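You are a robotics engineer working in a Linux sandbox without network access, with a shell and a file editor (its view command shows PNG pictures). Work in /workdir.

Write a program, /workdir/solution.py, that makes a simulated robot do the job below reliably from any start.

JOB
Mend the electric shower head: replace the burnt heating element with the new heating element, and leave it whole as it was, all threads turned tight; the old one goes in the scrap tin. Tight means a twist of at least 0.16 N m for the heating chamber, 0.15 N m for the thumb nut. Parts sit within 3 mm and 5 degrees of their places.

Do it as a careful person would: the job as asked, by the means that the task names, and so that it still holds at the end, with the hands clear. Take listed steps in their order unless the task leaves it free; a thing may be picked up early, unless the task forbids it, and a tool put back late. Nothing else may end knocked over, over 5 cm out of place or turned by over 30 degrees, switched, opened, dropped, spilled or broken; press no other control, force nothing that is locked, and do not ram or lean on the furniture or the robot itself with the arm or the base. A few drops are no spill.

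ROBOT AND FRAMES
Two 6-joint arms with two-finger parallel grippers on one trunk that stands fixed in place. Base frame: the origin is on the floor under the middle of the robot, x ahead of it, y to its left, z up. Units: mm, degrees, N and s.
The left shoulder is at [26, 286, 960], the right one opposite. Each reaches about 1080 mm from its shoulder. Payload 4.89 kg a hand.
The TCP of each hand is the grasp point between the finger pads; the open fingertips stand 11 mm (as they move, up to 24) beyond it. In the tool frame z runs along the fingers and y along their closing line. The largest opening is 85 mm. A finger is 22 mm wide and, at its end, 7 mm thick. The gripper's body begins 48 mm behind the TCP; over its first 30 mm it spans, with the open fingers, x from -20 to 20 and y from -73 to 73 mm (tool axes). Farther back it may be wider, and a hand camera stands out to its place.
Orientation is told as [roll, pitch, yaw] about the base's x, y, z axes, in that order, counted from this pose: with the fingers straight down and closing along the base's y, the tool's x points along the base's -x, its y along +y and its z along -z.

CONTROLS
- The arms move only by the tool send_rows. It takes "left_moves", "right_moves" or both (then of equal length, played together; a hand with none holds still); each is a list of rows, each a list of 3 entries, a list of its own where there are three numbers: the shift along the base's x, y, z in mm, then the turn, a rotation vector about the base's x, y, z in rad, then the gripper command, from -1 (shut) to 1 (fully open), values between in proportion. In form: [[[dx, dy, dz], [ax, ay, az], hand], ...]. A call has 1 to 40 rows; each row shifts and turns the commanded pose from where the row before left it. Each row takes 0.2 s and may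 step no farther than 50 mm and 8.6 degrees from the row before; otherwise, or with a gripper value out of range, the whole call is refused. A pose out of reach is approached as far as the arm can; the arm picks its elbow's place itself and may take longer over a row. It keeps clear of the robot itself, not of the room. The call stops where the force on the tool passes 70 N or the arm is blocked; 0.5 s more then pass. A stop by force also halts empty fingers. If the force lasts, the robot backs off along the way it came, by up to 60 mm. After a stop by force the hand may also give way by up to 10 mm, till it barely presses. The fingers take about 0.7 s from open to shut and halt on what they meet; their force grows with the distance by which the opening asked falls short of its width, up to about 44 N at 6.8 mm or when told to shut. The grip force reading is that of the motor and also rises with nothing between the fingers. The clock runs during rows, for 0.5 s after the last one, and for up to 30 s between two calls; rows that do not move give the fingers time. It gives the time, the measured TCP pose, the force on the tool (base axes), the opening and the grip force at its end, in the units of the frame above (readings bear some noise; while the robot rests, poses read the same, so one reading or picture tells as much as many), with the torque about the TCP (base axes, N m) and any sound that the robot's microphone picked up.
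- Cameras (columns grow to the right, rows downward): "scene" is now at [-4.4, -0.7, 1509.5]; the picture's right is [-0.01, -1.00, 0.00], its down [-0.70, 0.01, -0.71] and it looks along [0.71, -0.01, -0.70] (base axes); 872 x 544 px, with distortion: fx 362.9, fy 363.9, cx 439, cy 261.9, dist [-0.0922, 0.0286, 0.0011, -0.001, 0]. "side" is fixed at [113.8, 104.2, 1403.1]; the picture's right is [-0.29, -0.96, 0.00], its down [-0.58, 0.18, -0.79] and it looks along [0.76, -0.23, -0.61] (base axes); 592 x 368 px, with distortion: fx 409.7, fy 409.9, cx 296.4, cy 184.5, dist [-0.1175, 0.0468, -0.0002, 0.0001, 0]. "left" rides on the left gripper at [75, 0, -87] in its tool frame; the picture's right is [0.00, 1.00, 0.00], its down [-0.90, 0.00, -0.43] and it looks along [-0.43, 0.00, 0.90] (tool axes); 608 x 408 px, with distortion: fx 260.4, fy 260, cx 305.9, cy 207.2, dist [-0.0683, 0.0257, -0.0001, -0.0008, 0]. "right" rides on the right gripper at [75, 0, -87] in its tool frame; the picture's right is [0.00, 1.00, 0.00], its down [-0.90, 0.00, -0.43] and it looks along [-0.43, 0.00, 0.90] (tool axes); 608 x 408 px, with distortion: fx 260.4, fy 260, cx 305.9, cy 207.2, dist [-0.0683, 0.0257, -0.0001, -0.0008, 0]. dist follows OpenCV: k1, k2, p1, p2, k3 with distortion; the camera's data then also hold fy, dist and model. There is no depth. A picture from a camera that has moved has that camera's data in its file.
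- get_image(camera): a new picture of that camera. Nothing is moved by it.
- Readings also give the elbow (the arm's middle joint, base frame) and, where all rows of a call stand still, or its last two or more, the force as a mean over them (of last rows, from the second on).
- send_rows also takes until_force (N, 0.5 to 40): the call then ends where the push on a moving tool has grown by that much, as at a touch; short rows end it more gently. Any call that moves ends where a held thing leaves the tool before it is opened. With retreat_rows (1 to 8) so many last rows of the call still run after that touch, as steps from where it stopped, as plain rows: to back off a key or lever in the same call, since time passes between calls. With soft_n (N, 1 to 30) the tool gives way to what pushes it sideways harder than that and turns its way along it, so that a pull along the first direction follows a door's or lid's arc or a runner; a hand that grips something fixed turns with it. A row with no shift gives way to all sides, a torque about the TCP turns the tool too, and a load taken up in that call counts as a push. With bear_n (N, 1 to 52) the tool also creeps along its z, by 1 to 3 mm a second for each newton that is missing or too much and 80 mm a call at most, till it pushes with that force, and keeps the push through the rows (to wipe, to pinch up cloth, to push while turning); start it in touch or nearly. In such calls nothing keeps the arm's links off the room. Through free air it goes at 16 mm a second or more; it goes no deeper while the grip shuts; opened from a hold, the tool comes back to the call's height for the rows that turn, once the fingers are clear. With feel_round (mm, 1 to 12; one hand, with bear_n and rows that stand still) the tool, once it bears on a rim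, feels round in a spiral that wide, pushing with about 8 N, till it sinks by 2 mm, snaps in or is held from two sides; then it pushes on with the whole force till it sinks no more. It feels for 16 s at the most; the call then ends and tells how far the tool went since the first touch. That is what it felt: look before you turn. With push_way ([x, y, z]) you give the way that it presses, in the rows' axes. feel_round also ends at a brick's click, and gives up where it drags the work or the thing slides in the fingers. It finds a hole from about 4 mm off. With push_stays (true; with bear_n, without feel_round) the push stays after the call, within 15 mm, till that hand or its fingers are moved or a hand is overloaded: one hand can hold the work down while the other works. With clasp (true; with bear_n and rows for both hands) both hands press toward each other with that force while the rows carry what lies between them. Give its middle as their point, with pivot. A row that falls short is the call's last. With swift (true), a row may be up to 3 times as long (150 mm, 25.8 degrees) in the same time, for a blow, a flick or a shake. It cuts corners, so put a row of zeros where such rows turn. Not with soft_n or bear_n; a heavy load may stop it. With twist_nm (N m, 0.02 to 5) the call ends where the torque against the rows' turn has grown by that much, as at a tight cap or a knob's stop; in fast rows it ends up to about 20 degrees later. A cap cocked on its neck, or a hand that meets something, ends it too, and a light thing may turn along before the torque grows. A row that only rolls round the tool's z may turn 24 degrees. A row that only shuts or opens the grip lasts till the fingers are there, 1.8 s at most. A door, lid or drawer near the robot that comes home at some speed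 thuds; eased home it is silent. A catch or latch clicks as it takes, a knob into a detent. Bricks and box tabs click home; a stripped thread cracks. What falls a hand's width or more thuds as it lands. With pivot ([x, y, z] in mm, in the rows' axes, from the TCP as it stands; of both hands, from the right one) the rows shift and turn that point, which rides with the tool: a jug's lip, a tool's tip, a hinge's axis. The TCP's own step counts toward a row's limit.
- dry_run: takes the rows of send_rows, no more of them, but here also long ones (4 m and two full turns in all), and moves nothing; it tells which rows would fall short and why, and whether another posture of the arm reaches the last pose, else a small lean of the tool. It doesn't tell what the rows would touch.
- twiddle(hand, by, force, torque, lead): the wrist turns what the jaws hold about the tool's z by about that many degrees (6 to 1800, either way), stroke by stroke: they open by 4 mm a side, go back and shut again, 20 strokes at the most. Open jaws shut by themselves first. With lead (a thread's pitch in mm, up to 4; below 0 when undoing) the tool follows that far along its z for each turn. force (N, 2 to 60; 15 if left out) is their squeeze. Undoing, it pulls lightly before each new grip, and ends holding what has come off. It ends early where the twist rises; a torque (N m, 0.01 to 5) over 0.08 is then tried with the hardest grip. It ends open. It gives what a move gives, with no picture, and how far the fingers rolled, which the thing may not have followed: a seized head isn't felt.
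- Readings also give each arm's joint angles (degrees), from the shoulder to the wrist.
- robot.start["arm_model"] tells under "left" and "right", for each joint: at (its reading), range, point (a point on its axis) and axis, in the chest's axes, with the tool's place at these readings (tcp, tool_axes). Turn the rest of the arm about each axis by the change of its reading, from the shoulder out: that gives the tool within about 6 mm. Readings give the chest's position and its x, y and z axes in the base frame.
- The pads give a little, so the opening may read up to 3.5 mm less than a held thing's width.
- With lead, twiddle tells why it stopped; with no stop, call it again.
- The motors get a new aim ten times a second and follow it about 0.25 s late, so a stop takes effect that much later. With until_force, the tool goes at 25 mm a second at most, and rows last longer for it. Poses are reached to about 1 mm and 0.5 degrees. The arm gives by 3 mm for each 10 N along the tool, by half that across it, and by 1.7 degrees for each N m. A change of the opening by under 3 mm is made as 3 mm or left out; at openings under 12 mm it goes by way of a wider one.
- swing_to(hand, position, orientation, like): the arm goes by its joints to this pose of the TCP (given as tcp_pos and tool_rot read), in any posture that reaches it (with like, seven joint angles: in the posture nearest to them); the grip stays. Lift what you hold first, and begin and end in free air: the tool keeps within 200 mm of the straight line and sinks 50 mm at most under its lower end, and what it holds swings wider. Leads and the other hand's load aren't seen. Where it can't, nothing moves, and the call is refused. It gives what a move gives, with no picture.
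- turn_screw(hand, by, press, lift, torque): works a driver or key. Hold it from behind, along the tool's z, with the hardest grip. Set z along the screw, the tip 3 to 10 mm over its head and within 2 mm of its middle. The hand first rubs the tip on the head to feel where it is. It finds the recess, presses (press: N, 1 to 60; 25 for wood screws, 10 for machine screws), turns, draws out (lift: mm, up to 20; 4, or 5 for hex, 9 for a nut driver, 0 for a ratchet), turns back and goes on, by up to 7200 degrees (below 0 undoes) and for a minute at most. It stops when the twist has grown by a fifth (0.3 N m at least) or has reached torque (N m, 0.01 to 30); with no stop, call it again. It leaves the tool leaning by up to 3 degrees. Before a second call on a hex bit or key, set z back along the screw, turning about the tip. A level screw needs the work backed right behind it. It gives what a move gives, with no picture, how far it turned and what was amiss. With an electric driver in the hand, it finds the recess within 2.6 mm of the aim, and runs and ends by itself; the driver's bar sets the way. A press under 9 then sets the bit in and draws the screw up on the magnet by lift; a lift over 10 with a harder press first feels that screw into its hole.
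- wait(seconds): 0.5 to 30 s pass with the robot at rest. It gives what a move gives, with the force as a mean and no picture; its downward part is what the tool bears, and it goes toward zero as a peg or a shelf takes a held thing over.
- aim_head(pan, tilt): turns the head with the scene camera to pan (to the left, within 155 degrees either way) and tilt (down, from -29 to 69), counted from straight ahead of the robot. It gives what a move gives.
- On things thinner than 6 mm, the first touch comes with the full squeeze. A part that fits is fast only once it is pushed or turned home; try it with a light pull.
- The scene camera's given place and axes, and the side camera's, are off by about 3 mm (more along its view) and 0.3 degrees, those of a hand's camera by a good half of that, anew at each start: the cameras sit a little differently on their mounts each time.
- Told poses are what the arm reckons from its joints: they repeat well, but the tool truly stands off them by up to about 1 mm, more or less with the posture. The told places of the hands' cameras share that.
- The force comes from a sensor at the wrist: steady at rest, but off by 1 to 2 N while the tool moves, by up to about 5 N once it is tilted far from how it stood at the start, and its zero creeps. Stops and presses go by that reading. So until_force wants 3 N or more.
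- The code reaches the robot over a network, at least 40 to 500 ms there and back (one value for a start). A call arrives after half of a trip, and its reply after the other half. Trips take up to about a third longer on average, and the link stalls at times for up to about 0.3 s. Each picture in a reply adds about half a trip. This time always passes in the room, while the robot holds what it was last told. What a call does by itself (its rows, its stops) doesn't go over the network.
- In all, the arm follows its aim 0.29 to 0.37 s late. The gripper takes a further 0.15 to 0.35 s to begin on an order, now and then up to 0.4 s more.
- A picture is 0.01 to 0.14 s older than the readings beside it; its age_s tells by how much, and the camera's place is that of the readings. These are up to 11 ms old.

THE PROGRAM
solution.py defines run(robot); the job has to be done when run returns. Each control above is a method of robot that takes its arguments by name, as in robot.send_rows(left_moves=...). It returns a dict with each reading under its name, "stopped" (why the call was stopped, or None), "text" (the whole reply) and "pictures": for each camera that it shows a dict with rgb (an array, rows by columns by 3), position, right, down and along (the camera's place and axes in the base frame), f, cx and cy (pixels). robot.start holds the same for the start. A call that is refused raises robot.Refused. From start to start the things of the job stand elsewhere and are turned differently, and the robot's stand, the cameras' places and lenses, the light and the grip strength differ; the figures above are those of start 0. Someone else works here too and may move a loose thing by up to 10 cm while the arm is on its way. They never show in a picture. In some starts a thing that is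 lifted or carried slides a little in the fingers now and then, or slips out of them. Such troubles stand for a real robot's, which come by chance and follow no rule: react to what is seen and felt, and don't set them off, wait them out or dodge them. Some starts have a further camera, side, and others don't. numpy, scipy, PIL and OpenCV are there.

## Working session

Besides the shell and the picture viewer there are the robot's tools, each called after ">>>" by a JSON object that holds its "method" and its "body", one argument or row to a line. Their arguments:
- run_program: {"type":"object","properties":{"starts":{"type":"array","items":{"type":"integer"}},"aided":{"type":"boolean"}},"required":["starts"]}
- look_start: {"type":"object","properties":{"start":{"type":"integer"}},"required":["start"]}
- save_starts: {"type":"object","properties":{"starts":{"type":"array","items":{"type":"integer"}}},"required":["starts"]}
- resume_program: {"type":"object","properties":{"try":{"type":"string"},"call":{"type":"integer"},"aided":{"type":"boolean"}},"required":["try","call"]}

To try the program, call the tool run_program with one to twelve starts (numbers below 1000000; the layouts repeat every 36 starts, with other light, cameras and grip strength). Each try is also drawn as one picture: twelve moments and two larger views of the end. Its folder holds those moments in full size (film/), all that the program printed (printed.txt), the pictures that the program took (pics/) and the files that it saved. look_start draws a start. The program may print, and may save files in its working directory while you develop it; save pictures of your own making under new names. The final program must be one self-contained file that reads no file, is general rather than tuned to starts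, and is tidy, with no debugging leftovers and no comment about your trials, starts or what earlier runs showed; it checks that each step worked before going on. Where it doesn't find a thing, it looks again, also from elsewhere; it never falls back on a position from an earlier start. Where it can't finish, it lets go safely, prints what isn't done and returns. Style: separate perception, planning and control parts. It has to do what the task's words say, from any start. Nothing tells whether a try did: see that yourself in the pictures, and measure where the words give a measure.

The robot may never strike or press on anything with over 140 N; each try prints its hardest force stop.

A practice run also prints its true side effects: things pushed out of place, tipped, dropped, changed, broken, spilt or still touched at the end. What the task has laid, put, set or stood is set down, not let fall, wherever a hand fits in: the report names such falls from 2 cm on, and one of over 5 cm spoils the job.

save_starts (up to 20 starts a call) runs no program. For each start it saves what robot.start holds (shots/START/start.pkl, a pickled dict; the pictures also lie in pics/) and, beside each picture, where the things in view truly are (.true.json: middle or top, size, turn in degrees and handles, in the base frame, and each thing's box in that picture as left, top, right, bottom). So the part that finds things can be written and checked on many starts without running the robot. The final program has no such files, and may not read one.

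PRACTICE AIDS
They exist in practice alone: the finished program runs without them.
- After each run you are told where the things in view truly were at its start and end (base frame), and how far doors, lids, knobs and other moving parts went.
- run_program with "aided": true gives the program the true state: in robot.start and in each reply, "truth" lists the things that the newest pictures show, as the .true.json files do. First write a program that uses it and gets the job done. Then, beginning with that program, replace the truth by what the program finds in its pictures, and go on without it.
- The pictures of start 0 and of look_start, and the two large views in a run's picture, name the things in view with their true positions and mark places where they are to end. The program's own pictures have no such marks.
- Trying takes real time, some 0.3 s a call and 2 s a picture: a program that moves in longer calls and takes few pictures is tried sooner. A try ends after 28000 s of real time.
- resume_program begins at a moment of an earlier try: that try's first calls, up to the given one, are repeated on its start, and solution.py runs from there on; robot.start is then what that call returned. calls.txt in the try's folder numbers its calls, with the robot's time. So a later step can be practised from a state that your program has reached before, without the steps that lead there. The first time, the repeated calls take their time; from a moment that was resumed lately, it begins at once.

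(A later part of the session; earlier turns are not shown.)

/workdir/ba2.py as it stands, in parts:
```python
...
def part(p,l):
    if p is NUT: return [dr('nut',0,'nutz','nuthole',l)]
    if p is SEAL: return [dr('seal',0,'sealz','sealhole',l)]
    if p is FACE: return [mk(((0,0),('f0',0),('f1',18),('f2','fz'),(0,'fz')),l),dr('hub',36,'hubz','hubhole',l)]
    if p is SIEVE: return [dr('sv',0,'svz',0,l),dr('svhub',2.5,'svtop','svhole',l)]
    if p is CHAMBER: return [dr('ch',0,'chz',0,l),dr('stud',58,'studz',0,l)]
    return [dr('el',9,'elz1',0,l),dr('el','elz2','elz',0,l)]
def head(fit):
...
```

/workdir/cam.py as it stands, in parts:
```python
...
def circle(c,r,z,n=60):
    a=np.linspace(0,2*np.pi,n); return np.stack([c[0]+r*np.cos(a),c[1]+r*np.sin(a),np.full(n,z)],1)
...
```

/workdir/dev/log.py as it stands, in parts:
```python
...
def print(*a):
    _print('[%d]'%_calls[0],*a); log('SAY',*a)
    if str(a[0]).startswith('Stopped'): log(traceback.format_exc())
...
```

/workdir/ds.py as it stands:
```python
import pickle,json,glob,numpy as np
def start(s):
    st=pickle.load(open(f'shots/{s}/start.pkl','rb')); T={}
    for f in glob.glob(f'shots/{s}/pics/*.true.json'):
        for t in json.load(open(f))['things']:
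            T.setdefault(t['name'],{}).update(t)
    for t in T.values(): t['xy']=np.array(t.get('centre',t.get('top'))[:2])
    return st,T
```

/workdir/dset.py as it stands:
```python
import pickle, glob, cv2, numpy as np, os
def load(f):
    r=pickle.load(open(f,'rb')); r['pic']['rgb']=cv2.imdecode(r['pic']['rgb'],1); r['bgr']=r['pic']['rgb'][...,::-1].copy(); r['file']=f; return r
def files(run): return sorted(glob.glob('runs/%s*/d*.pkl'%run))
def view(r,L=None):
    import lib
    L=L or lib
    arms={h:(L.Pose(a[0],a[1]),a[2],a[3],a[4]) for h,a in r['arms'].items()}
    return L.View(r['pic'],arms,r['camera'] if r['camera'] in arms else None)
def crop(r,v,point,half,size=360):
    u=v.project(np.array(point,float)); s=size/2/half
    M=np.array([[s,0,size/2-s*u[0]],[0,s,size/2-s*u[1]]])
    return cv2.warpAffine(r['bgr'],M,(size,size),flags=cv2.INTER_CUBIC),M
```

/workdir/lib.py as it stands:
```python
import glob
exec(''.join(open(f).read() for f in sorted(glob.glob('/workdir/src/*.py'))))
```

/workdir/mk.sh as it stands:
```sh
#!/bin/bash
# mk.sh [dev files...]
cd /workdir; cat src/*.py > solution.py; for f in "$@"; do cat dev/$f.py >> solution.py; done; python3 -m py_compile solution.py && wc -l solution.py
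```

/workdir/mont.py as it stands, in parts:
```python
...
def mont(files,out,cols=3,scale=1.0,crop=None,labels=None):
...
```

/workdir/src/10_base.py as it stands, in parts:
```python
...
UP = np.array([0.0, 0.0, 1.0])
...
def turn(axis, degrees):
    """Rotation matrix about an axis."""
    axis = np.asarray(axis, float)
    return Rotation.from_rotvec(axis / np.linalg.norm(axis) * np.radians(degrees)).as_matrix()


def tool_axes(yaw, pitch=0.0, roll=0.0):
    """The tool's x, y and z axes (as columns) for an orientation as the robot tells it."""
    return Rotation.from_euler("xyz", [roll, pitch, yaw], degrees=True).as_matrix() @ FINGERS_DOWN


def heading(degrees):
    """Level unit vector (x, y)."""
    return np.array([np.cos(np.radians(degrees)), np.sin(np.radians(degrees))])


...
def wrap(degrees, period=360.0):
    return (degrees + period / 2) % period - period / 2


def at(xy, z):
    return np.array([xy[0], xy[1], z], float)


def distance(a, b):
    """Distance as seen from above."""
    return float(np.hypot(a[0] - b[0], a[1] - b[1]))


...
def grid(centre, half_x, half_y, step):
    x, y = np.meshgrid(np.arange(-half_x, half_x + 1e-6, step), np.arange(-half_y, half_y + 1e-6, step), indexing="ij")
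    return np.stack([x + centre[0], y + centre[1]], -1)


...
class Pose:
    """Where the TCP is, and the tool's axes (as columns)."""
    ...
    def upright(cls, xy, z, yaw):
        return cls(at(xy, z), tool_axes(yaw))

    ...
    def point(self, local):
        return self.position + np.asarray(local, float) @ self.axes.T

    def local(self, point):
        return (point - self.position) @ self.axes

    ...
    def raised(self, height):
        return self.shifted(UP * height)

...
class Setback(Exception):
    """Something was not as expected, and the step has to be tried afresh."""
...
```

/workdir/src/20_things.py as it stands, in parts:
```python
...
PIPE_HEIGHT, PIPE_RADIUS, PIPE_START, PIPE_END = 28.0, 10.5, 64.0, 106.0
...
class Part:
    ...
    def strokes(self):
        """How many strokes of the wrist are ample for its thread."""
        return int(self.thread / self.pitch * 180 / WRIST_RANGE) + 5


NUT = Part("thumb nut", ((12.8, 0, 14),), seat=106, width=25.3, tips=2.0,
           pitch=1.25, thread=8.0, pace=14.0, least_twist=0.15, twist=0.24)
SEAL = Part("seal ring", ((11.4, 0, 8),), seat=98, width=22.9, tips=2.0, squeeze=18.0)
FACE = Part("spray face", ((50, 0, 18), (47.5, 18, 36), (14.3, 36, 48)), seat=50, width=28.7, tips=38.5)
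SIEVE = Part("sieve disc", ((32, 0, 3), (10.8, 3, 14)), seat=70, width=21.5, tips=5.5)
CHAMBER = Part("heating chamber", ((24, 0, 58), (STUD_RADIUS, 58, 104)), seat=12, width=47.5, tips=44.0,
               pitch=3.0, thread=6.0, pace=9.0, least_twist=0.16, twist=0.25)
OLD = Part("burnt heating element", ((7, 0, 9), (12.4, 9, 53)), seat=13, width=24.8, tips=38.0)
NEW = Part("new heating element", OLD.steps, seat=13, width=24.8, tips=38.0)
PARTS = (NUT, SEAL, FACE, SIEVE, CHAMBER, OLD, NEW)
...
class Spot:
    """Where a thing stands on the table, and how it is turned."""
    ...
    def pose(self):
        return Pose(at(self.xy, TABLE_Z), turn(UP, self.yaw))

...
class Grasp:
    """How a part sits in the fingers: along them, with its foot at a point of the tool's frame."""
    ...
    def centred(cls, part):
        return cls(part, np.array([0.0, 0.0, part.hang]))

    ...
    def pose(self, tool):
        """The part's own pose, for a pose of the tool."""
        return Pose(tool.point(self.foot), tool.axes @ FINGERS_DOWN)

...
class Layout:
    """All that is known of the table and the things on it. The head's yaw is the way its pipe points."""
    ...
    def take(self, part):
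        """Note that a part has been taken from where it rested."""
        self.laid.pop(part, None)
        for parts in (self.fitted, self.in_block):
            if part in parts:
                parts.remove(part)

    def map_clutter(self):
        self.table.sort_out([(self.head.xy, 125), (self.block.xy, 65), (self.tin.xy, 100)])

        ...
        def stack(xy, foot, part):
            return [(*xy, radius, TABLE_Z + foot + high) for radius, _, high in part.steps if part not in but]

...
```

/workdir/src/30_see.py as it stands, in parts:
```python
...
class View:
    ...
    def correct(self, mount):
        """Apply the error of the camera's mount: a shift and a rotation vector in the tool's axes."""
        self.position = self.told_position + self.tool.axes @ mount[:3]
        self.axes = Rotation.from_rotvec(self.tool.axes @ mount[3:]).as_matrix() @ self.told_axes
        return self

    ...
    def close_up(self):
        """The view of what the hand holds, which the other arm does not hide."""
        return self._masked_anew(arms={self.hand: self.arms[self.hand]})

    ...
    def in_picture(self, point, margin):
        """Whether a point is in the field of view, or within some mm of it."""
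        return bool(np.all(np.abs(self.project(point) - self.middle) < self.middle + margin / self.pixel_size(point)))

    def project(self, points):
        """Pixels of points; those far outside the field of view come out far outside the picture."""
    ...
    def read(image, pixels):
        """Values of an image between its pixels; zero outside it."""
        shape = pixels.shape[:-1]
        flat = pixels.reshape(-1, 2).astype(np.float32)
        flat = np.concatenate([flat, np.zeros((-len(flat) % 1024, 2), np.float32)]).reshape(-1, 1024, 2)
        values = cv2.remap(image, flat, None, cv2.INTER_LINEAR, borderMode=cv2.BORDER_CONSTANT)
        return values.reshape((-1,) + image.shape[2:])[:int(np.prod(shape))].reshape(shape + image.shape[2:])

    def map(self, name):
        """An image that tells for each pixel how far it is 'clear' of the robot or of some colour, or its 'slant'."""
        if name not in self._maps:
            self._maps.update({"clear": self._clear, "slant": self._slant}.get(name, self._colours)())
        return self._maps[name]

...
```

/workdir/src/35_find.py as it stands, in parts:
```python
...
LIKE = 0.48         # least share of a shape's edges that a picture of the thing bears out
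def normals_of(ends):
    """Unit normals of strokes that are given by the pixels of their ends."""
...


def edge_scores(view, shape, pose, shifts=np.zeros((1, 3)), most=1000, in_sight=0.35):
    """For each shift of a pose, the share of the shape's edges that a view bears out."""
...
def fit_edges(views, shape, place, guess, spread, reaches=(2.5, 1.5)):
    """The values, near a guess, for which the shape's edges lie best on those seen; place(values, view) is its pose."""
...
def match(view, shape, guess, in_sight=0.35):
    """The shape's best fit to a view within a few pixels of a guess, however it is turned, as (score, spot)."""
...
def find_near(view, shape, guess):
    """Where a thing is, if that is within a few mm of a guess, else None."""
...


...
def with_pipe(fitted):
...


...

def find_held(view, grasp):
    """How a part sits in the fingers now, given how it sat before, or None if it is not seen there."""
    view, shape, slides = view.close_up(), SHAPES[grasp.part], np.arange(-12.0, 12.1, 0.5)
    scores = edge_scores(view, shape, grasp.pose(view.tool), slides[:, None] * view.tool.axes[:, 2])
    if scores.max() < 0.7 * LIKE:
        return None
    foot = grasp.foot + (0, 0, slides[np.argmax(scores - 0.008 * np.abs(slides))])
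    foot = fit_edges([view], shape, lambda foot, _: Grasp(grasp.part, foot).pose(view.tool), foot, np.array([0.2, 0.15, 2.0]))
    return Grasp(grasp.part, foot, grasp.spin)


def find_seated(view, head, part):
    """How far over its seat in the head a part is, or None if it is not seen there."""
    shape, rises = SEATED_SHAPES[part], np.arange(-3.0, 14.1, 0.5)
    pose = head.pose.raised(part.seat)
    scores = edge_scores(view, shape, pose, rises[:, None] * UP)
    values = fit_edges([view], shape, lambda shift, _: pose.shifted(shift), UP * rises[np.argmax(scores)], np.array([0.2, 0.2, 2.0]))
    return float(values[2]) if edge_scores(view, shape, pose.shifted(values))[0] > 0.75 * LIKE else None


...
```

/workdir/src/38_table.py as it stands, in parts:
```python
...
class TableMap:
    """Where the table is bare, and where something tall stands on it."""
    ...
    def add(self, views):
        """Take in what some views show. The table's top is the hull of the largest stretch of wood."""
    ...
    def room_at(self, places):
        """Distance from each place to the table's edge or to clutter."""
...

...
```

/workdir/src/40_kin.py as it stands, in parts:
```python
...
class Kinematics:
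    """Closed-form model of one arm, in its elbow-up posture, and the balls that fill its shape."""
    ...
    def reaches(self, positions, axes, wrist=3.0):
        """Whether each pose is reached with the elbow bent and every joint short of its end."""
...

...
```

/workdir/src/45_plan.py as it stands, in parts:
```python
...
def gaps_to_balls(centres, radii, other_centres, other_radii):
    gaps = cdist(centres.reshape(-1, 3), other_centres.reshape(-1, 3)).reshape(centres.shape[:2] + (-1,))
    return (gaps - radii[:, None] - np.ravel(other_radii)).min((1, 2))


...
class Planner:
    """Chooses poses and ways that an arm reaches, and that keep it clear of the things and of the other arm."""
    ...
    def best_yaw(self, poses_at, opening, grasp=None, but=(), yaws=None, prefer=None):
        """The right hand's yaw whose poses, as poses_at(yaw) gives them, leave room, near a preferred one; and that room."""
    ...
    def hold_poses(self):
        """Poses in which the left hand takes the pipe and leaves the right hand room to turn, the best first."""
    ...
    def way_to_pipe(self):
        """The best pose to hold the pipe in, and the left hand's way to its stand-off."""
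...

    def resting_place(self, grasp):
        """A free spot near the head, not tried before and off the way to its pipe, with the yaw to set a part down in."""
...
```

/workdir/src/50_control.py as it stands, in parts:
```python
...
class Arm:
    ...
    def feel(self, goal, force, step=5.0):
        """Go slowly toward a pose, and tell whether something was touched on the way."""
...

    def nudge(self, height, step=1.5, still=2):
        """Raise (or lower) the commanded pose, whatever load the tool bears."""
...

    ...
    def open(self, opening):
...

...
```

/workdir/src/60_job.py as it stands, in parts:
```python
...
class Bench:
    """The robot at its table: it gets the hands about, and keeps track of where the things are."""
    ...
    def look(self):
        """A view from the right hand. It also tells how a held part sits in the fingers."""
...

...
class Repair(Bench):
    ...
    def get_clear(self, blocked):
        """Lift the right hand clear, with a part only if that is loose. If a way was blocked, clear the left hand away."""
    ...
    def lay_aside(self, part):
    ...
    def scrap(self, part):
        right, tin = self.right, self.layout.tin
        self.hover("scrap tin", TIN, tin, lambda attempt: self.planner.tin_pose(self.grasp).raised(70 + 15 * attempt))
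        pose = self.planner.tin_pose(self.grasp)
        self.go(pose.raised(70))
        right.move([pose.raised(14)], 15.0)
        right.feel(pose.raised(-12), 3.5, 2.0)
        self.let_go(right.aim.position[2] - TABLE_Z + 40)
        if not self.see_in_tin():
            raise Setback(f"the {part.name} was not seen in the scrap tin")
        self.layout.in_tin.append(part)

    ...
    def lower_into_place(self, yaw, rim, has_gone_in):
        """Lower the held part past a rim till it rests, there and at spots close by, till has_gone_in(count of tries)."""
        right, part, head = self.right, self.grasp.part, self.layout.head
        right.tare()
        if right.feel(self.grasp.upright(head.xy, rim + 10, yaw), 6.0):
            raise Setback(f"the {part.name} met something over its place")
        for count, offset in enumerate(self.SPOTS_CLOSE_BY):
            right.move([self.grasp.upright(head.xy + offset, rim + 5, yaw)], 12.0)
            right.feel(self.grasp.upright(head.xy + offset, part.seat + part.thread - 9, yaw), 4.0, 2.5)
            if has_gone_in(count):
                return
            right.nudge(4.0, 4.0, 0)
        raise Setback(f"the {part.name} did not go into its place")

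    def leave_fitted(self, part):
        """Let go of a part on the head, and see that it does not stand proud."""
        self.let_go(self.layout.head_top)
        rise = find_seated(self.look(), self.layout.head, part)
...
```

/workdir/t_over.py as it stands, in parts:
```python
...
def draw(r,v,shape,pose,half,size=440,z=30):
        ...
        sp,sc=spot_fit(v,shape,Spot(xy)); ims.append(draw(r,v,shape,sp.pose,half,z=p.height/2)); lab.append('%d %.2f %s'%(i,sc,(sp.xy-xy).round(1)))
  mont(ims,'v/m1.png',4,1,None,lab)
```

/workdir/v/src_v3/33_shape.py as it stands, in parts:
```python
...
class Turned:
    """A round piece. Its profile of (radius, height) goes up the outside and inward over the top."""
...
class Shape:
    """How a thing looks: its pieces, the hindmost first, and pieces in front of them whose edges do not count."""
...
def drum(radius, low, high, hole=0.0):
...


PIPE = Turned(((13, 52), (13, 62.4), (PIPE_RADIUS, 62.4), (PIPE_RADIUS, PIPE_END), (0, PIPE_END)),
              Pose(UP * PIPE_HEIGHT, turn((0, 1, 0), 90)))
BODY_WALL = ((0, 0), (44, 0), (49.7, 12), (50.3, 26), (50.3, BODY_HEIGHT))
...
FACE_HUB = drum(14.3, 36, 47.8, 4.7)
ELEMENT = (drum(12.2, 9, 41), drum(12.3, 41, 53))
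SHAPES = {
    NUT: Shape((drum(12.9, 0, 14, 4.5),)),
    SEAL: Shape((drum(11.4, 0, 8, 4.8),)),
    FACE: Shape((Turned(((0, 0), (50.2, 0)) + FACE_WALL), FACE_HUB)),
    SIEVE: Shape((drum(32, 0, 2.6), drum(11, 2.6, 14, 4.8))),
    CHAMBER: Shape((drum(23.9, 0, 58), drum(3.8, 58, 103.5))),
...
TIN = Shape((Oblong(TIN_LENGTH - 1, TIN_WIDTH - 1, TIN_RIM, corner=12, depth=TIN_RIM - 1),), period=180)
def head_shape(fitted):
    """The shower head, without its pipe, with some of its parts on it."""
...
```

```bash
cd /workdir; cat > t_held.py <<'E'
import dset,glob,sys
from lib import *
BY={p.name:p for p in PARTS}
res={}
for f in sorted(glob.glob('runs/020_start*/d*.pkl')):
    import pickle
    r=pickle.load(open(f,'rb'))
    if not r['held'] or r['camera']!='right' or r['held'] not in r['truth']: continue
    r=dset.load(f); v=dset.view(r).correct(r['mount']); part=BY[r['held']]
    t=r['truth'][part.name]; tr=v.tool.local(np.array(t['centre'],float))+[0,0,part.height/2]
    g=find_held(v,Grasp(part,r['foot']))
    if g is None: print('none',f); continue
    v=v.close_up()
    foot=fit_edges([v],SHAPES[part],lambda foot,_:Grasp(part,foot).pose(v.tool),g.foot,np.array([6,1.,8.0]),reaches=(2.5,1.5,1.5))
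    res.setdefault(part.name,[]).append([*foot,*tr,*r['foot']])
    if '108' in f and part is SEAL: print(f,foot,tr,r['foot'])
for k,a in res.items():
    a=np.array(a); print(k,len(a),'fit-true mean',(a[:,:3]-a[:,3:6]).mean(0).round(2),'sd',(a[:,:3]-a[:,3:6]).std(0).round(2),'| prior-true',(a[:,6:]-a[:,3:6]).mean(0).round(2),(a[:,6:]-a[:,3:6]).std(0).round(2),'| fit sd',a[:,:3].std(0).round(2))
E
python3 t_held.py
```

```text
runs/020_start108/d020.pkl [ 0.4658156  -0.22198816 25.40730154] [-0.7078526   0.34226716 26.50070661] [-0.4221167  -0.         26.49961168]
runs/020_start108/d054.pkl [ 2.01754009 -0.31499142 26.0472512 ] [ 2.65494906 -1.22665413 25.61611818] [-0.23415198  0.         26.29920851]
thumb nut 22 fit-true mean [ 0.94 -0.17 -1.69] sd [0.65 0.54 0.57] | prior-true [-0.05 -0.22  0.24] [0.5  0.5  0.35] | fit sd [0.66 0.34 0.97]
seal ring 22 fit-true mean [-0.25 -0.01 -0.01] sd [0.82 0.5  0.94] | prior-true [-0.04 -0.04  0.4 ] [0.78 0.47 0.45] | fit sd [1.22 0.32 0.99]
spray face 22 fit-true mean [-0.08  0.05  0.08] sd [0.53 0.42 0.37] | prior-true [ 0.31 -0.04 -0.08] [0.59 0.37 1.21] | fit sd [0.46 0.27 1.2 ]
sieve disc 23 fit-true mean [ 0.09  0.11 -0.51] sd [0.56 0.47 0.52] | prior-true [-0.16  0.02  0.11] [0.59 0.45 0.6 ] | fit sd [0.48 0.33 0.55]
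heating chamber 22 fit-true mean [ 0.24  0.04 -0.24] sd [0.56 0.59 0.58] | prior-true [ 0.03 -0.02 -0.26] [0.56 0.42 1.36] | fit sd [0.79 0.35 1.37]
burnt heating element 11 fit-true mean [-2.15 -0.07  2.31] sd [0.99 0.57 0.69] | prior-true [-0.21 -0.04  0.09] [0.88 0.52 0.45] | fit sd [0.54 0.24 0.88]
new heating element 35 fit-true mean [-1.1  -0.06  1.28] sd [0.47 0.5  0.41] | prior-true [-0.24  0.03  0.11] [0.51 0.48 0.68] | fit sd [0.55 0.25 0.6 ]
```

```bash
cd /workdir; cat mont.py; cat > t_fh.py <<'E'
import dset,glob,sys
from lib import *
from mont import mont
from t_over import draw
ims=[];lab=[]
for s in (13,11,17,18):
    r=dset.load('runs/020_start%d/d007.pkl'%s); v=dset.view(r); fitted=Layout().fitted
    xy=np.array(r['truth']['spray face']['centre'][:2],float)
    sc,sp=match(v,head_shape(fitted),Spot(xy),0.6)
    shape=Shape((PIPE,),screens=head_shape(fitted).pieces[:1]); yaws=np.arange(-180,180,1.5)
    ps=[edge_scores(v,shape,Spot(sp.xy,y).pose,in_sight=.6)[0] for y in yaws]
    print(s,sc,sp.xy,xy,max(ps),yaws[np.argmax(ps)],r['truth']['spray face']['yaw'])
    ims.append(draw(r,v,with_pipe(fitted),Spot(sp.xy,yaws[np.argmax(ps)]).pose,110)); lab.append(str(s))
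mont(ims,'v/m1.png',4,.8,None,lab)
E
python3 t_fh.py
```

```text
import sys,cv2,numpy as np
def mont(files,out,cols=3,scale=1.0,crop=None,labels=None):
    ims=[]
    for i,f in enumerate(files):
        im=cv2.imread(f) if isinstance(f,str) else f.copy()
        if crop: im=im[crop[1]:crop[3],crop[0]:crop[2]]
        im=cv2.resize(im,None,fx=scale,fy=scale,interpolation=cv2.INTER_CUBIC if scale>1 else cv2.INTER_AREA)
        lab=labels[i] if labels else (f[-24:] if isinstance(f,str) else str(i))
        cv2.putText(im,lab,(3,14),0,0.45,(0,0,0),3);cv2.putText(im,lab,(3,14),0,0.45,(0,255,255),1)
        ims.append(im)
    h=max(i.shape[0] for i in ims);w=max(i.shape[1] for i in ims)
    rows=(len(ims)+cols-1)//cols
    M=np.zeros((rows*h,cols*w,3),np.uint8)
    for k,i in enumerate(ims): M[k//cols*h:k//cols*h+i.shape[0],k%cols*w:k%cols*w+i.shape[1]]=i
    cv2.imwrite(out,M)
if __name__=='__main__':
    mont(sys.argv[4:],sys.argv[1],int(sys.argv[2]),float(sys.argv[3]))
13 0.6754374115049787 [ 770.3887187  -132.87176493] [ 770. -133.] 0.3236690469264018 151.5 -29.0
11 0.6984737880674523 [ 802.32573061 -107.88739555] [ 800. -107.] 0.207336831166182 -52.5 -23.0
17 0.6741170544822931 [818.77736711 -71.26236513] [817. -71.] 0.3389459951704281 -159.0 22.0
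18 0.6237887790128666 [ 776.63408135 -214.81040383] [ 778. -214.] 0.8328095970308251 58.5 -121.0
```

View /workdir/v/m1.png

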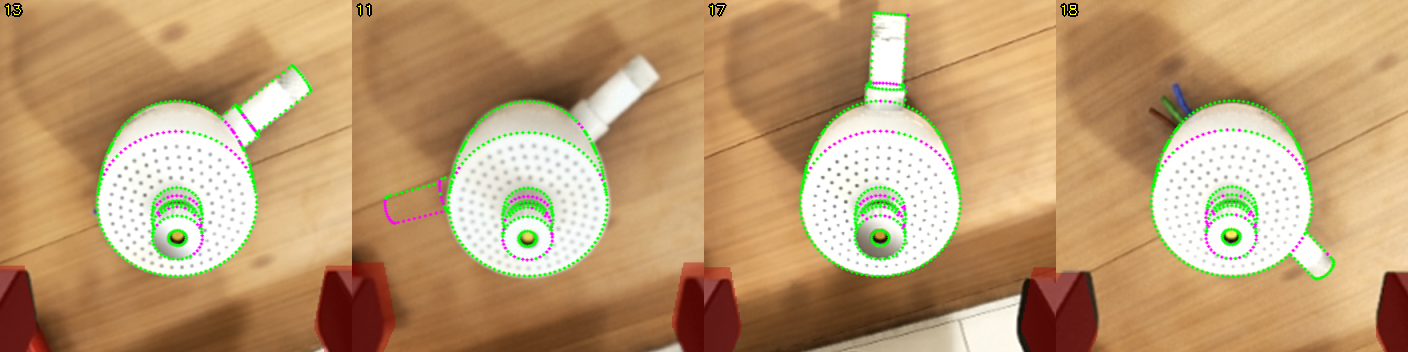

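```bash
cd /workdir; cat > t_fh2.py <<'E'
import dset,glob,sys
from lib import *
from mont import mont
ims=[];lab=[]
for s,yaw in ((13,151.3),(11,157),(17,-158),(18,59)):
    r=dset.load('runs/020_start%d/d007.pkl'%s); v=dset.view(r); fitted=Layout().fitted
    xy=np.array(r['truth']['spray face']['centre'][:2],float)
    sc,sp=match(v,head_shape(fitted),Spot(xy),0.6)
    shape=Shape((PIPE,),screens=head_shape(fitted).pieces[:1]); pose=Spot(sp.xy,yaw).pose
    im,M=dset.crop(r,v,pose.point((80,0,28)),32,360)
    st=pose.point(shape.strokes(v,pose)); x,y=normals_of(v.project(st)).T; px=v.project(st.mean(1))
    ag=np.sum(v.read(v.map('slant'),px)*np.stack([x*x-y*y,2*x*y],1),-1)
    for u,w in zip(px,ag): cv2.circle(im,tuple(np.round((M@[*u,1])*8).astype(int)),20,(0,255,0) if w>.5 else (0,0,255) if w<-.2 else (255,0,255),-1,cv2.LINE_AA,3)
    ims.append(im); lab.append('%d %.2f n%d'%(s,ag.mean(),len(ag)))
mont(ims,'v/m1.png',4,1,None,lab)
E
python3 t_fh2.py
```

```text
(no output)
```

View /workdir/v/m1.png

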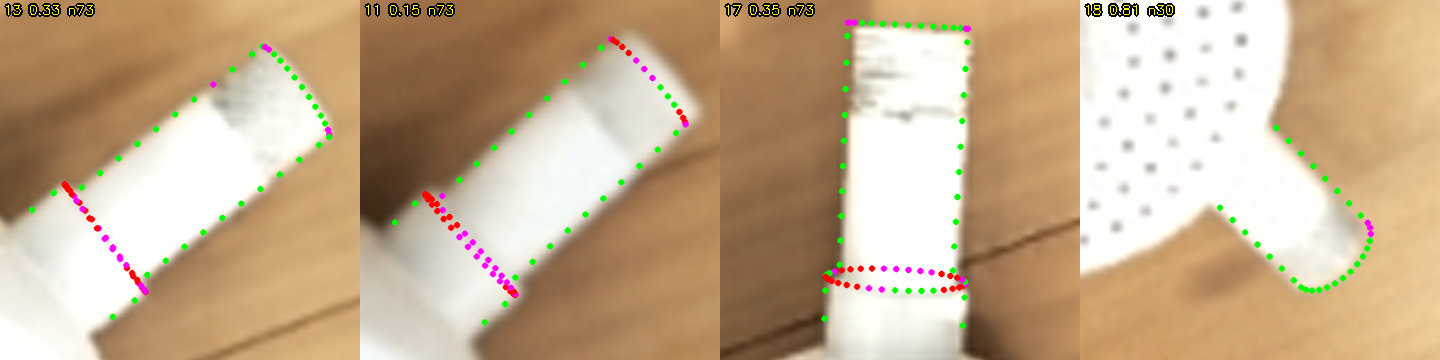

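```bash
cd /workdir; python3 - <<'E'
p='src/33_shape.py'; s=open(p).read()
s=s.replace('''PIPE = Turned(((13, 52), (13, 62.4), (PIPE_RADIUS, 62.4), (PIPE_RADIUS, PIPE_END), (0, PIPE_END)),
              Pose(UP * PIPE_HEIGHT, turn((0, 1, 0), 90)))''','''PIPE = Turned(((PIPE_RADIUS, PIPE_START), (PIPE_RADIUS, PIPE_END), (0, PIPE_END)), Pose(UP * PIPE_HEIGHT, turn((0, 1, 0), 90)))''')
s=s.replace('ELEMENT = (drum(12.2, 9, 41), drum(12.3, 41, 53))','ELEMENT = (drum(12.1, 9, 41), drum(12.15, 41, 53))')
s=s.replace('drum(12.9, 0, 14, 4.5)','drum(13.05, 0, 14, 4.5)')
open(p,'w').write(s)
E
python3 t_held.py
cat > t_fh3.py <<'E'
import dset,glob,sys,pickle
from lib import *
BY={p.name:p for p in PARTS}
out=[]
for d in sorted(glob.glob('runs/020_start*')):
    fs=sorted(glob.glob(d+'/d*.pkl'))
    if len(fs)<20: continue
    yaw=pickle.load(open(fs[15],'rb'))['head'][1]
    for f in fs[6:12]:
        r=dset.load(f); v=dset.view(r); fitted=Layout().fitted
        if 'spray face' not in r['truth']: continue
        xy=np.array(r['truth']['spray face']['centre'][:2],float)
        if not v.in_picture(at(xy,780),-40): continue
        sc,sp=match(v,head_shape(fitted),Spot(xy),0.6)
        shape=Shape((PIPE,),screens=head_shape(fitted).pieces[:1]); yaws=np.arange(-180,180,1.5)
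        ps=np.array([edge_scores(v,shape,Spot(sp.xy,y).pose,in_sight=.6)[0] for y in yaws])
        near=np.abs(wrap(yaws-yaw))<12
        out.append((ps[near].max(),ps[~near].max(),f[9:],round(sc,2)))
out.sort(); print([(round(float(a),2),round(float(b),2),f,s) for a,b,f,s in out[:14]]); print(len(out),np.sort([o[1] for o in out])[-8:].round(2))
E
python3 t_fh3.py
```

```text
runs/020_start108/d020.pkl [ 0.4658156  -0.22198816 25.40730154] [-0.7078526   0.34226716 26.50070661] [-0.4221167  -0.         26.49961168]
runs/020_start108/d054.pkl [ 2.01754009 -0.31499142 26.0472512 ] [ 2.65494906 -1.22665413 25.61611818] [-0.23415198  0.         26.29920851]
thumb nut 22 fit-true mean [ 0.19 -0.16 -0.67] sd [0.68 0.53 0.63] | prior-true [-0.05 -0.22  0.24] [0.5  0.5  0.35] | fit sd [0.68 0.34 1.02]
seal ring 22 fit-true mean [-0.25 -0.01 -0.01] sd [0.82 0.5  0.94] | prior-true [-0.04 -0.04  0.4 ] [0.78 0.47 0.45] | fit sd [1.22 0.32 0.99]
spray face 22 fit-true mean [-0.08  0.05  0.08] sd [0.53 0.42 0.37] | prior-true [ 0.31 -0.04 -0.08] [0.59 0.37 1.21] | fit sd [0.46 0.27 1.2 ]
sieve disc 23 fit-true mean [ 0.09  0.11 -0.51] sd [0.56 0.47 0.52] | prior-true [-0.16  0.02  0.11] [0.59 0.45 0.6 ] | fit sd [0.48 0.33 0.55]
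heating chamber 22 fit-true mean [ 0.24  0.04 -0.24] sd [0.56 0.59 0.58] | prior-true [ 0.03 -0.02 -0.26] [0.56 0.42 1.36] | fit sd [0.79 0.35 1.37]
burnt heating element 11 fit-true mean [-1.55 -0.07  1.49] sd [0.99 0.57 0.69] | prior-true [-0.21 -0.04  0.09] [0.88 0.52 0.45] | fit sd [0.53 0.23 0.86]
new heating element 35 fit-true mean [-0.53 -0.06  0.49] sd [0.45 0.49 0.42] | prior-true [-0.24  0.03  0.11] [0.51 0.48 0.68] | fit sd [0.54 0.25 0.57]Traceback (most recent call last):
  File "/workdir/t_fh3.py", line 16, in <module>
    ps=np.array([edge_scores(v,shape,Spot(sp.xy,y).pose,in_sight=.6)[0] for y in yaws])
                 ~~~~~~~~~~~^^^^^^^^^^^^^^^^^^^^^^^^^^^^^^^^^^^^^^^^
  File "<string>", line 620, in edge_scores
  File "<string>", line 400, in read
cv2.error: OpenCV(4.12.0) /io/opencv/modules/imgproc/src/imgwarp.cpp:1703: error: (-215:Assertion failed) !_map1.empty() in function 'remap'
```

```bash
cd /workdir; sed -i 's/np.zeros((-len(flat) % 1024, 2), np.float32)/np.zeros((1024 - len(flat) % 1024, 2), np.float32)/' src/30_see.py; python3 t_fh3.py
```

```text
[(0.49, 0.27, 'start11/d007.pkl', np.float64(0.7)), (0.5, 0.33, 'start11/d009.pkl', np.float64(0.7)), (0.63, 0.4, 'start27/d010.pkl', np.float64(0.77)), (0.65, 0.29, 'start27/d011.pkl', np.float64(0.76)), (0.65, 0.3, 'start18/d010.pkl', np.float64(0.64)), (0.65, 0.14, 'start6/d007.pkl', np.float64(0.68)), (0.68, 0.16, 'start145/d007.pkl', np.float64(0.5)), (0.68, 0.22, 'start19/d007.pkl', np.float64(0.69)), (0.68, 0.22, 'start11/d011.pkl', np.float64(0.69)), (0.69, 0.14, 'start19/d010.pkl', np.float64(0.78)), (0.7, 0.37, 'start108/d009.pkl', np.float64(0.71)), (0.71, 0.21, 'start19/d012.pkl', np.float64(0.68)), (0.73, 0.27, 'start27/d008.pkl', np.float64(0.78)), (0.74, 0.24, 'start108/d007.pkl',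 np.float64(0.69))]
64 [0.33 0.37 0.37 0.37 0.38 0.39 0.39 0.4 ]
```

```bash
cd /workdir; python3 - <<'E'
p='src/35_find.py'; s=open(p).read()
a=s.index('def find_held('); b=s.index('def find_seated(')
s=s[:a]+'''def find_held(view, grasp):
    """How a part sits in the fingers now, given how it sat before, or None if it is not seen there."""
    view, shape = view.close_up(), SHAPES[grasp.part]
    slides = np.insert(grid((0, 0), 7.0, 12.0, 0.5).reshape(-1, 2), 1, 0, axis=1)
    scores = edge_scores(view, shape, grasp.pose(view.tool), slides @ view.tool.axes.T)
    if scores.max() < 0.7 * LIKE:
        return None
    slide = slides[np.argmax(scores - 0.008 * np.abs(slides).sum(1))]
    # A slide across the fingers looks much like one along them, so a very small one is not told apart.
    spread = np.array([0.2 if abs(slide[2] - 1.5 * slide[0]) < 2 else 3.0, 0.15, 3.0])
    foot = fit_edges([view], shape, lambda foot, _: Grasp(grasp.part, foot).pose(view.tool), grasp.foot + slide, spread)
    return Grasp(grasp.part, foot, grasp.spin)


'''+s[b:]
open(p,'w').write(s)
E
cat > t_held2.py <<'E'
import dset,glob,sys,pickle
from lib import *
BY={p.name:p for p in PARTS}
res={}; rng=np.random.default_rng(0)
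for f in sorted(glob.glob('runs/020_start*/d*.pkl')):
    r=pickle.load(open(f,'rb'))
    if not r['held'] or r['camera']!='right' or r['held'] not in r['truth']: continue
    r=dset.load(f); v=dset.view(r).correct(r['mount']); part=BY[r['held']]
    t=r['truth'][part.name]; tr=v.tool.local(np.array(t['centre'],float))+[0,0,part.height/2]
    e=[]
    for d in ((0,0,0),(3,0,0),(-3,0,0),(0,0,4),(0,0,-4),(4,0,4),(-4,0,-4),(2,0,-3),(-2,0,3)):
        g=find_held(v,Grasp(part,r['foot']+d)); e.append((g.foot-tr)[[0,2]] if g else (np.nan,np.nan))
    res.setdefault(part.name,[]).append(e)
for k,a in res.items():
    a=np.array(a); print(k[:12].ljust(12),'x',np.sqrt(np.mean(a[...,0]**2,0)).round(1),'z',np.sqrt(np.mean(a[...,1]**2,0)).round(1),'max x',np.abs(a[:,0,0]).max().round(1))
E
python3 t_held2.py
```

```text
thumb nut    x [0.6 0.9 0.9 1.1 0.7 0.9 0.7 1.3 1.9] z [0.4 1.1 1.2 1.7 1.  1.1 0.9 1.9 2.8] max x 1.4
seal ring    x [0.6 0.9 1.4 1.9 0.9 1.6 1.3 1.6 1.9] z [0.7 1.  1.9 2.8 1.  2.3 1.7 2.4 2.8] max x 1.4
spray face   x [0.5 0.5 0.5 0.5 0.5 0.5 0.5 0.5 0.5] z [0.4 0.4 0.4 0.4 0.4 0.4 0.4 0.4 0.4] max x 1.0
sieve disc   x [0.5 0.6 0.6 0.7 0.6 0.6 0.5 0.7 0.9] z [0.6 0.7 0.8 0.9 0.8 0.7 0.6 0.9 1.1] max x 1.2
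heating cham x [0.5 0.6 0.7 0.7 0.6 0.5 0.6 0.6 0.9] z [0.6 0.7 0.8 0.9 0.7 0.7 0.7 0.7 1.2] max x 0.9
burnt heatin x [1.1 1.8 1.8 1.9 1.3 1.6 1.7 1.4 2.2] z [0.7 1.6 1.6 1.7 1.9 1.5 1.5 2.6 2.4] max x 1.9
new heating  x [0.6 0.7 1.1 0.9 0.9 0.7 0.7 1.1 2. ] z [0.7 0.8 1.4 1.3 1.2 0.8 0.8 1.7 3.1] max x 1.6
```

```bash
cd /workdir; cat > t_mv.py <<'E'
import dset,glob,sys,pickle,ds,time
from lib import *
BY={p.name:p for p in PARTS}
class FakeArm:
    def __init__(s,st,h,pose,opening): s.model=Kinematics(st,h); s.pose=s.aim=pose; s.opening=opening
    def balls(s):
        c,r=s.model.balls(s.pose.position,s.pose.axes,s.opening); return c[0],r
rng=np.random.default_rng(1); tot=bad=0
for d in sorted(glob.glob('runs/020_start*')):
    fs=sorted(glob.glob(d+'/d*.pkl'))
    if len(fs)<20: continue
    st,T=ds.start(int(d.split('start')[1]))
    L=Layout(TableMap()); L.table.add([dset.view(dset.load(f)) for f in fs[:12]])
    r=pickle.load(open(fs[16],'rb'))
    L.head,L.block,L.tin=(Spot(*r[k]) for k in('head','block','tin')); L.map_clutter()
    arms=dict(left=FakeArm(st,'left',Bench.LEFT_REST,40),right=FakeArm(st,'right',Pose.upright(L.head.xy,900,L.head.yaw+90),40))
    P=Planner(L,arms); arms['left'].pose=P.hold_poses()[0]
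    for p in (NUT,SEAL,FACE,SIEVE,CHAMBER):
        L.take(p); L.laid[p]=P.resting_place(Grasp.centred(p))
    L.take(OLD); L.take(NEW); arms['left'].pose=Bench.LEFT_REST; h0=copy(L.head); n=b=0; why=[]
    while n<12:
        L.head=Spot(h0.xy+rng.uniform(50,100)*heading(rng.uniform(0,360)),h0.yaw)
        pts=[(L.head.xy,52)]+[(L.head.point(a,0,0)[:2],12) for a in(70,85,100,-62)]
        if any(distance(xy,s.xy)<rad+p.radius+2 for xy,rad in pts for p,s in L.laid.items()) or any(distance(xy,L.block.xy)<rad+45 or distance(xy,L.tin.xy)<rad+65 for xy,rad in pts) or L.table.room_at(L.head.xy)[0]<50: continue
        n+=1; yaws=[L.head.yaw+90,L.head.yaw-90]
        y,_=P.best_yaw(lambda y:[Pose.upright(L.head.xy,z,y) for z in(870,815)],40,but=PARTS,yaws=yaws); arms['right'].pose=Pose.upright(L.head.xy,870,y)
        try: P.way_to_pipe()
        except Failure:
            b+=1; laid=L.laid; L.laid={}
            try: P.way_to_pipe(); why.append('laid')
            except Failure: why.append('other%s'%(L.head.xy-h0.xy).round())
            L.laid=laid
    print(d[9:],round(h0.yaw),b,why,[int(distance(s.xy,h0.xy)) for s in L.laid.values()],flush=True); tot+=n; bad+=b
print(bad,tot)
E
time python3 t_mv.py
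```

```text
start108 160 0 [] [107, 110, 216, 125, 150]
start11 156 0 [] [107, 107, 144, 180, 134]
start13 152 0 [] [107, 108, 151, 127, 183]
start145 -172 0 [] [107, 107, 163, 127, 150]Traceback (most recent call last):
  File "/workdir/t_mv.py", line 27, in <module>
    try: P.way_to_pipe()
         ~~~~~~~~~~~~~^^
  File "<string>", line 1066, in way_to_pipe
  File "<string>", line 1058, in hold_poses
  File "<string>", line 967, in gaps_to_balls
    return umr_minimum(a, axis, None, out, keepdims, initial, where)
ValueError: zero-size array to reduction operation minimum which has no identity

real	1m49.210s
user	1m46.688s
sys	0m0.929s
```

```bash
cd /workdir; sed -i 's/return (gaps - radii\[:, None\] - np.ravel(other_radii)).min((1, 2))/return (gaps - radii[:, None] - np.ravel(other_radii)).min((1, 2), initial=100.0)/; s/gaps = cdist(centres.reshape(-1, 3), other_centres.reshape(-1, 3)).reshape(centres.shape\[:2\] + (-1,))/gaps = cdist(centres.reshape(-1, 3), other_centres.reshape(-1, 3)).reshape(*centres.shape[:2], np.size(other_radii))/' src/45_plan.py
cat > t_reach.py <<'E'
import ds,os
from lib import *
st,T=ds.start(0); K=Kinematics(st,'right'); KL=Kinematics(st,'left')
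for z in (815,860,900,935,960):
    print(z,max(r for r in range(700,1100,2) if K.reaches([K.shoulder[0]+r,K.shoulder[1],z],tool_axes(0))[0]), end='; ')
print()
D=[]
for s in sorted(int(s) for s in os.listdir('shots')):
    st,T=ds.start(s); xy=T['spray face']['xy']; D.append(distance(xy,Kinematics(st,'right').shoulder))
print(np.percentile(D,[0,10,25,50,75,90,100]).round())
E
python3 t_reach.py; sed -i "s/for d in sorted(glob.glob('runs\/020_start\*')):/for d in sorted(glob.glob('runs\/020_start*'))[int(sys.argv[1]):]:/" t_mv.py; time python3 t_mv.py 4
```

```text
815 912; 860 906; 900 898; 935 888; 960 882; 
[434. 621. 747. 802. 826. 843. 879.]
start17 -159 0 [] [107, 110, 209, 182, 160]
start18 59 7 ['other[21. 86.]', 'other[47. 78.]', 'other[37. 76.]', 'other[26. 73.]', 'other[56. 28.]', 'other[59. 61.]', 'laid'] [107, 108, 204, 125, 123]
Still running in the background as job /tmp/bash_jobs.1000/621ea47cb4fe (pid 6247).
```

```bash
cd /workdir; cat /tmp/bash_jobs.1000/621ea47cb4fe/stdout | tail -8; kill -- -$(cat /tmp/bash_jobs.1000/621ea47cb4fe/pid) 2>/dev/null; python3 - <<'E'
p='src/60_job.py'; s=open(p).read()
s=s.replace('''            right.nudge(4.0, 4.0, 0)
        raise Setback(f"the {part.name} did not go into its place")
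''','''            right.nudge(4.0, 4.0, 0)
        if part is not NEW:     # set down and taken afresh, it sits true in the fingers; an element cannot stand on its blade
            self.get_clear(False)
            self.lay_aside(part)
        raise Setback(f"the {part.name} did not go into its place")
''')
s=s.replace('''        right.feel(pose.raised(-12), 3.5, 2.0)
''','''        right.feel(pose.raised(-12), 3.5, 2.0)
        if not find_near(self.look(), TIN, tin):
            raise Setback("the scrap tin was not under the hand")
''')
open(p,'w').write(s)
E
./mk.sh log
```

```text
815 912; 860 906; 900 898; 935 888; 960 882; 
[434. 621. 747. 802. 826. 843. 879.]
start17 -159 0 [] [107, 110, 209, 182, 160]
start18 59 7 ['other[21. 86.]', 'other[47. 78.]', 'other[37. 76.]', 'other[26. 73.]', 'other[56. 28.]', 'other[59. 61.]', 'laid'] [107, 108, 204, 125, 123]
1852 solution.py
```

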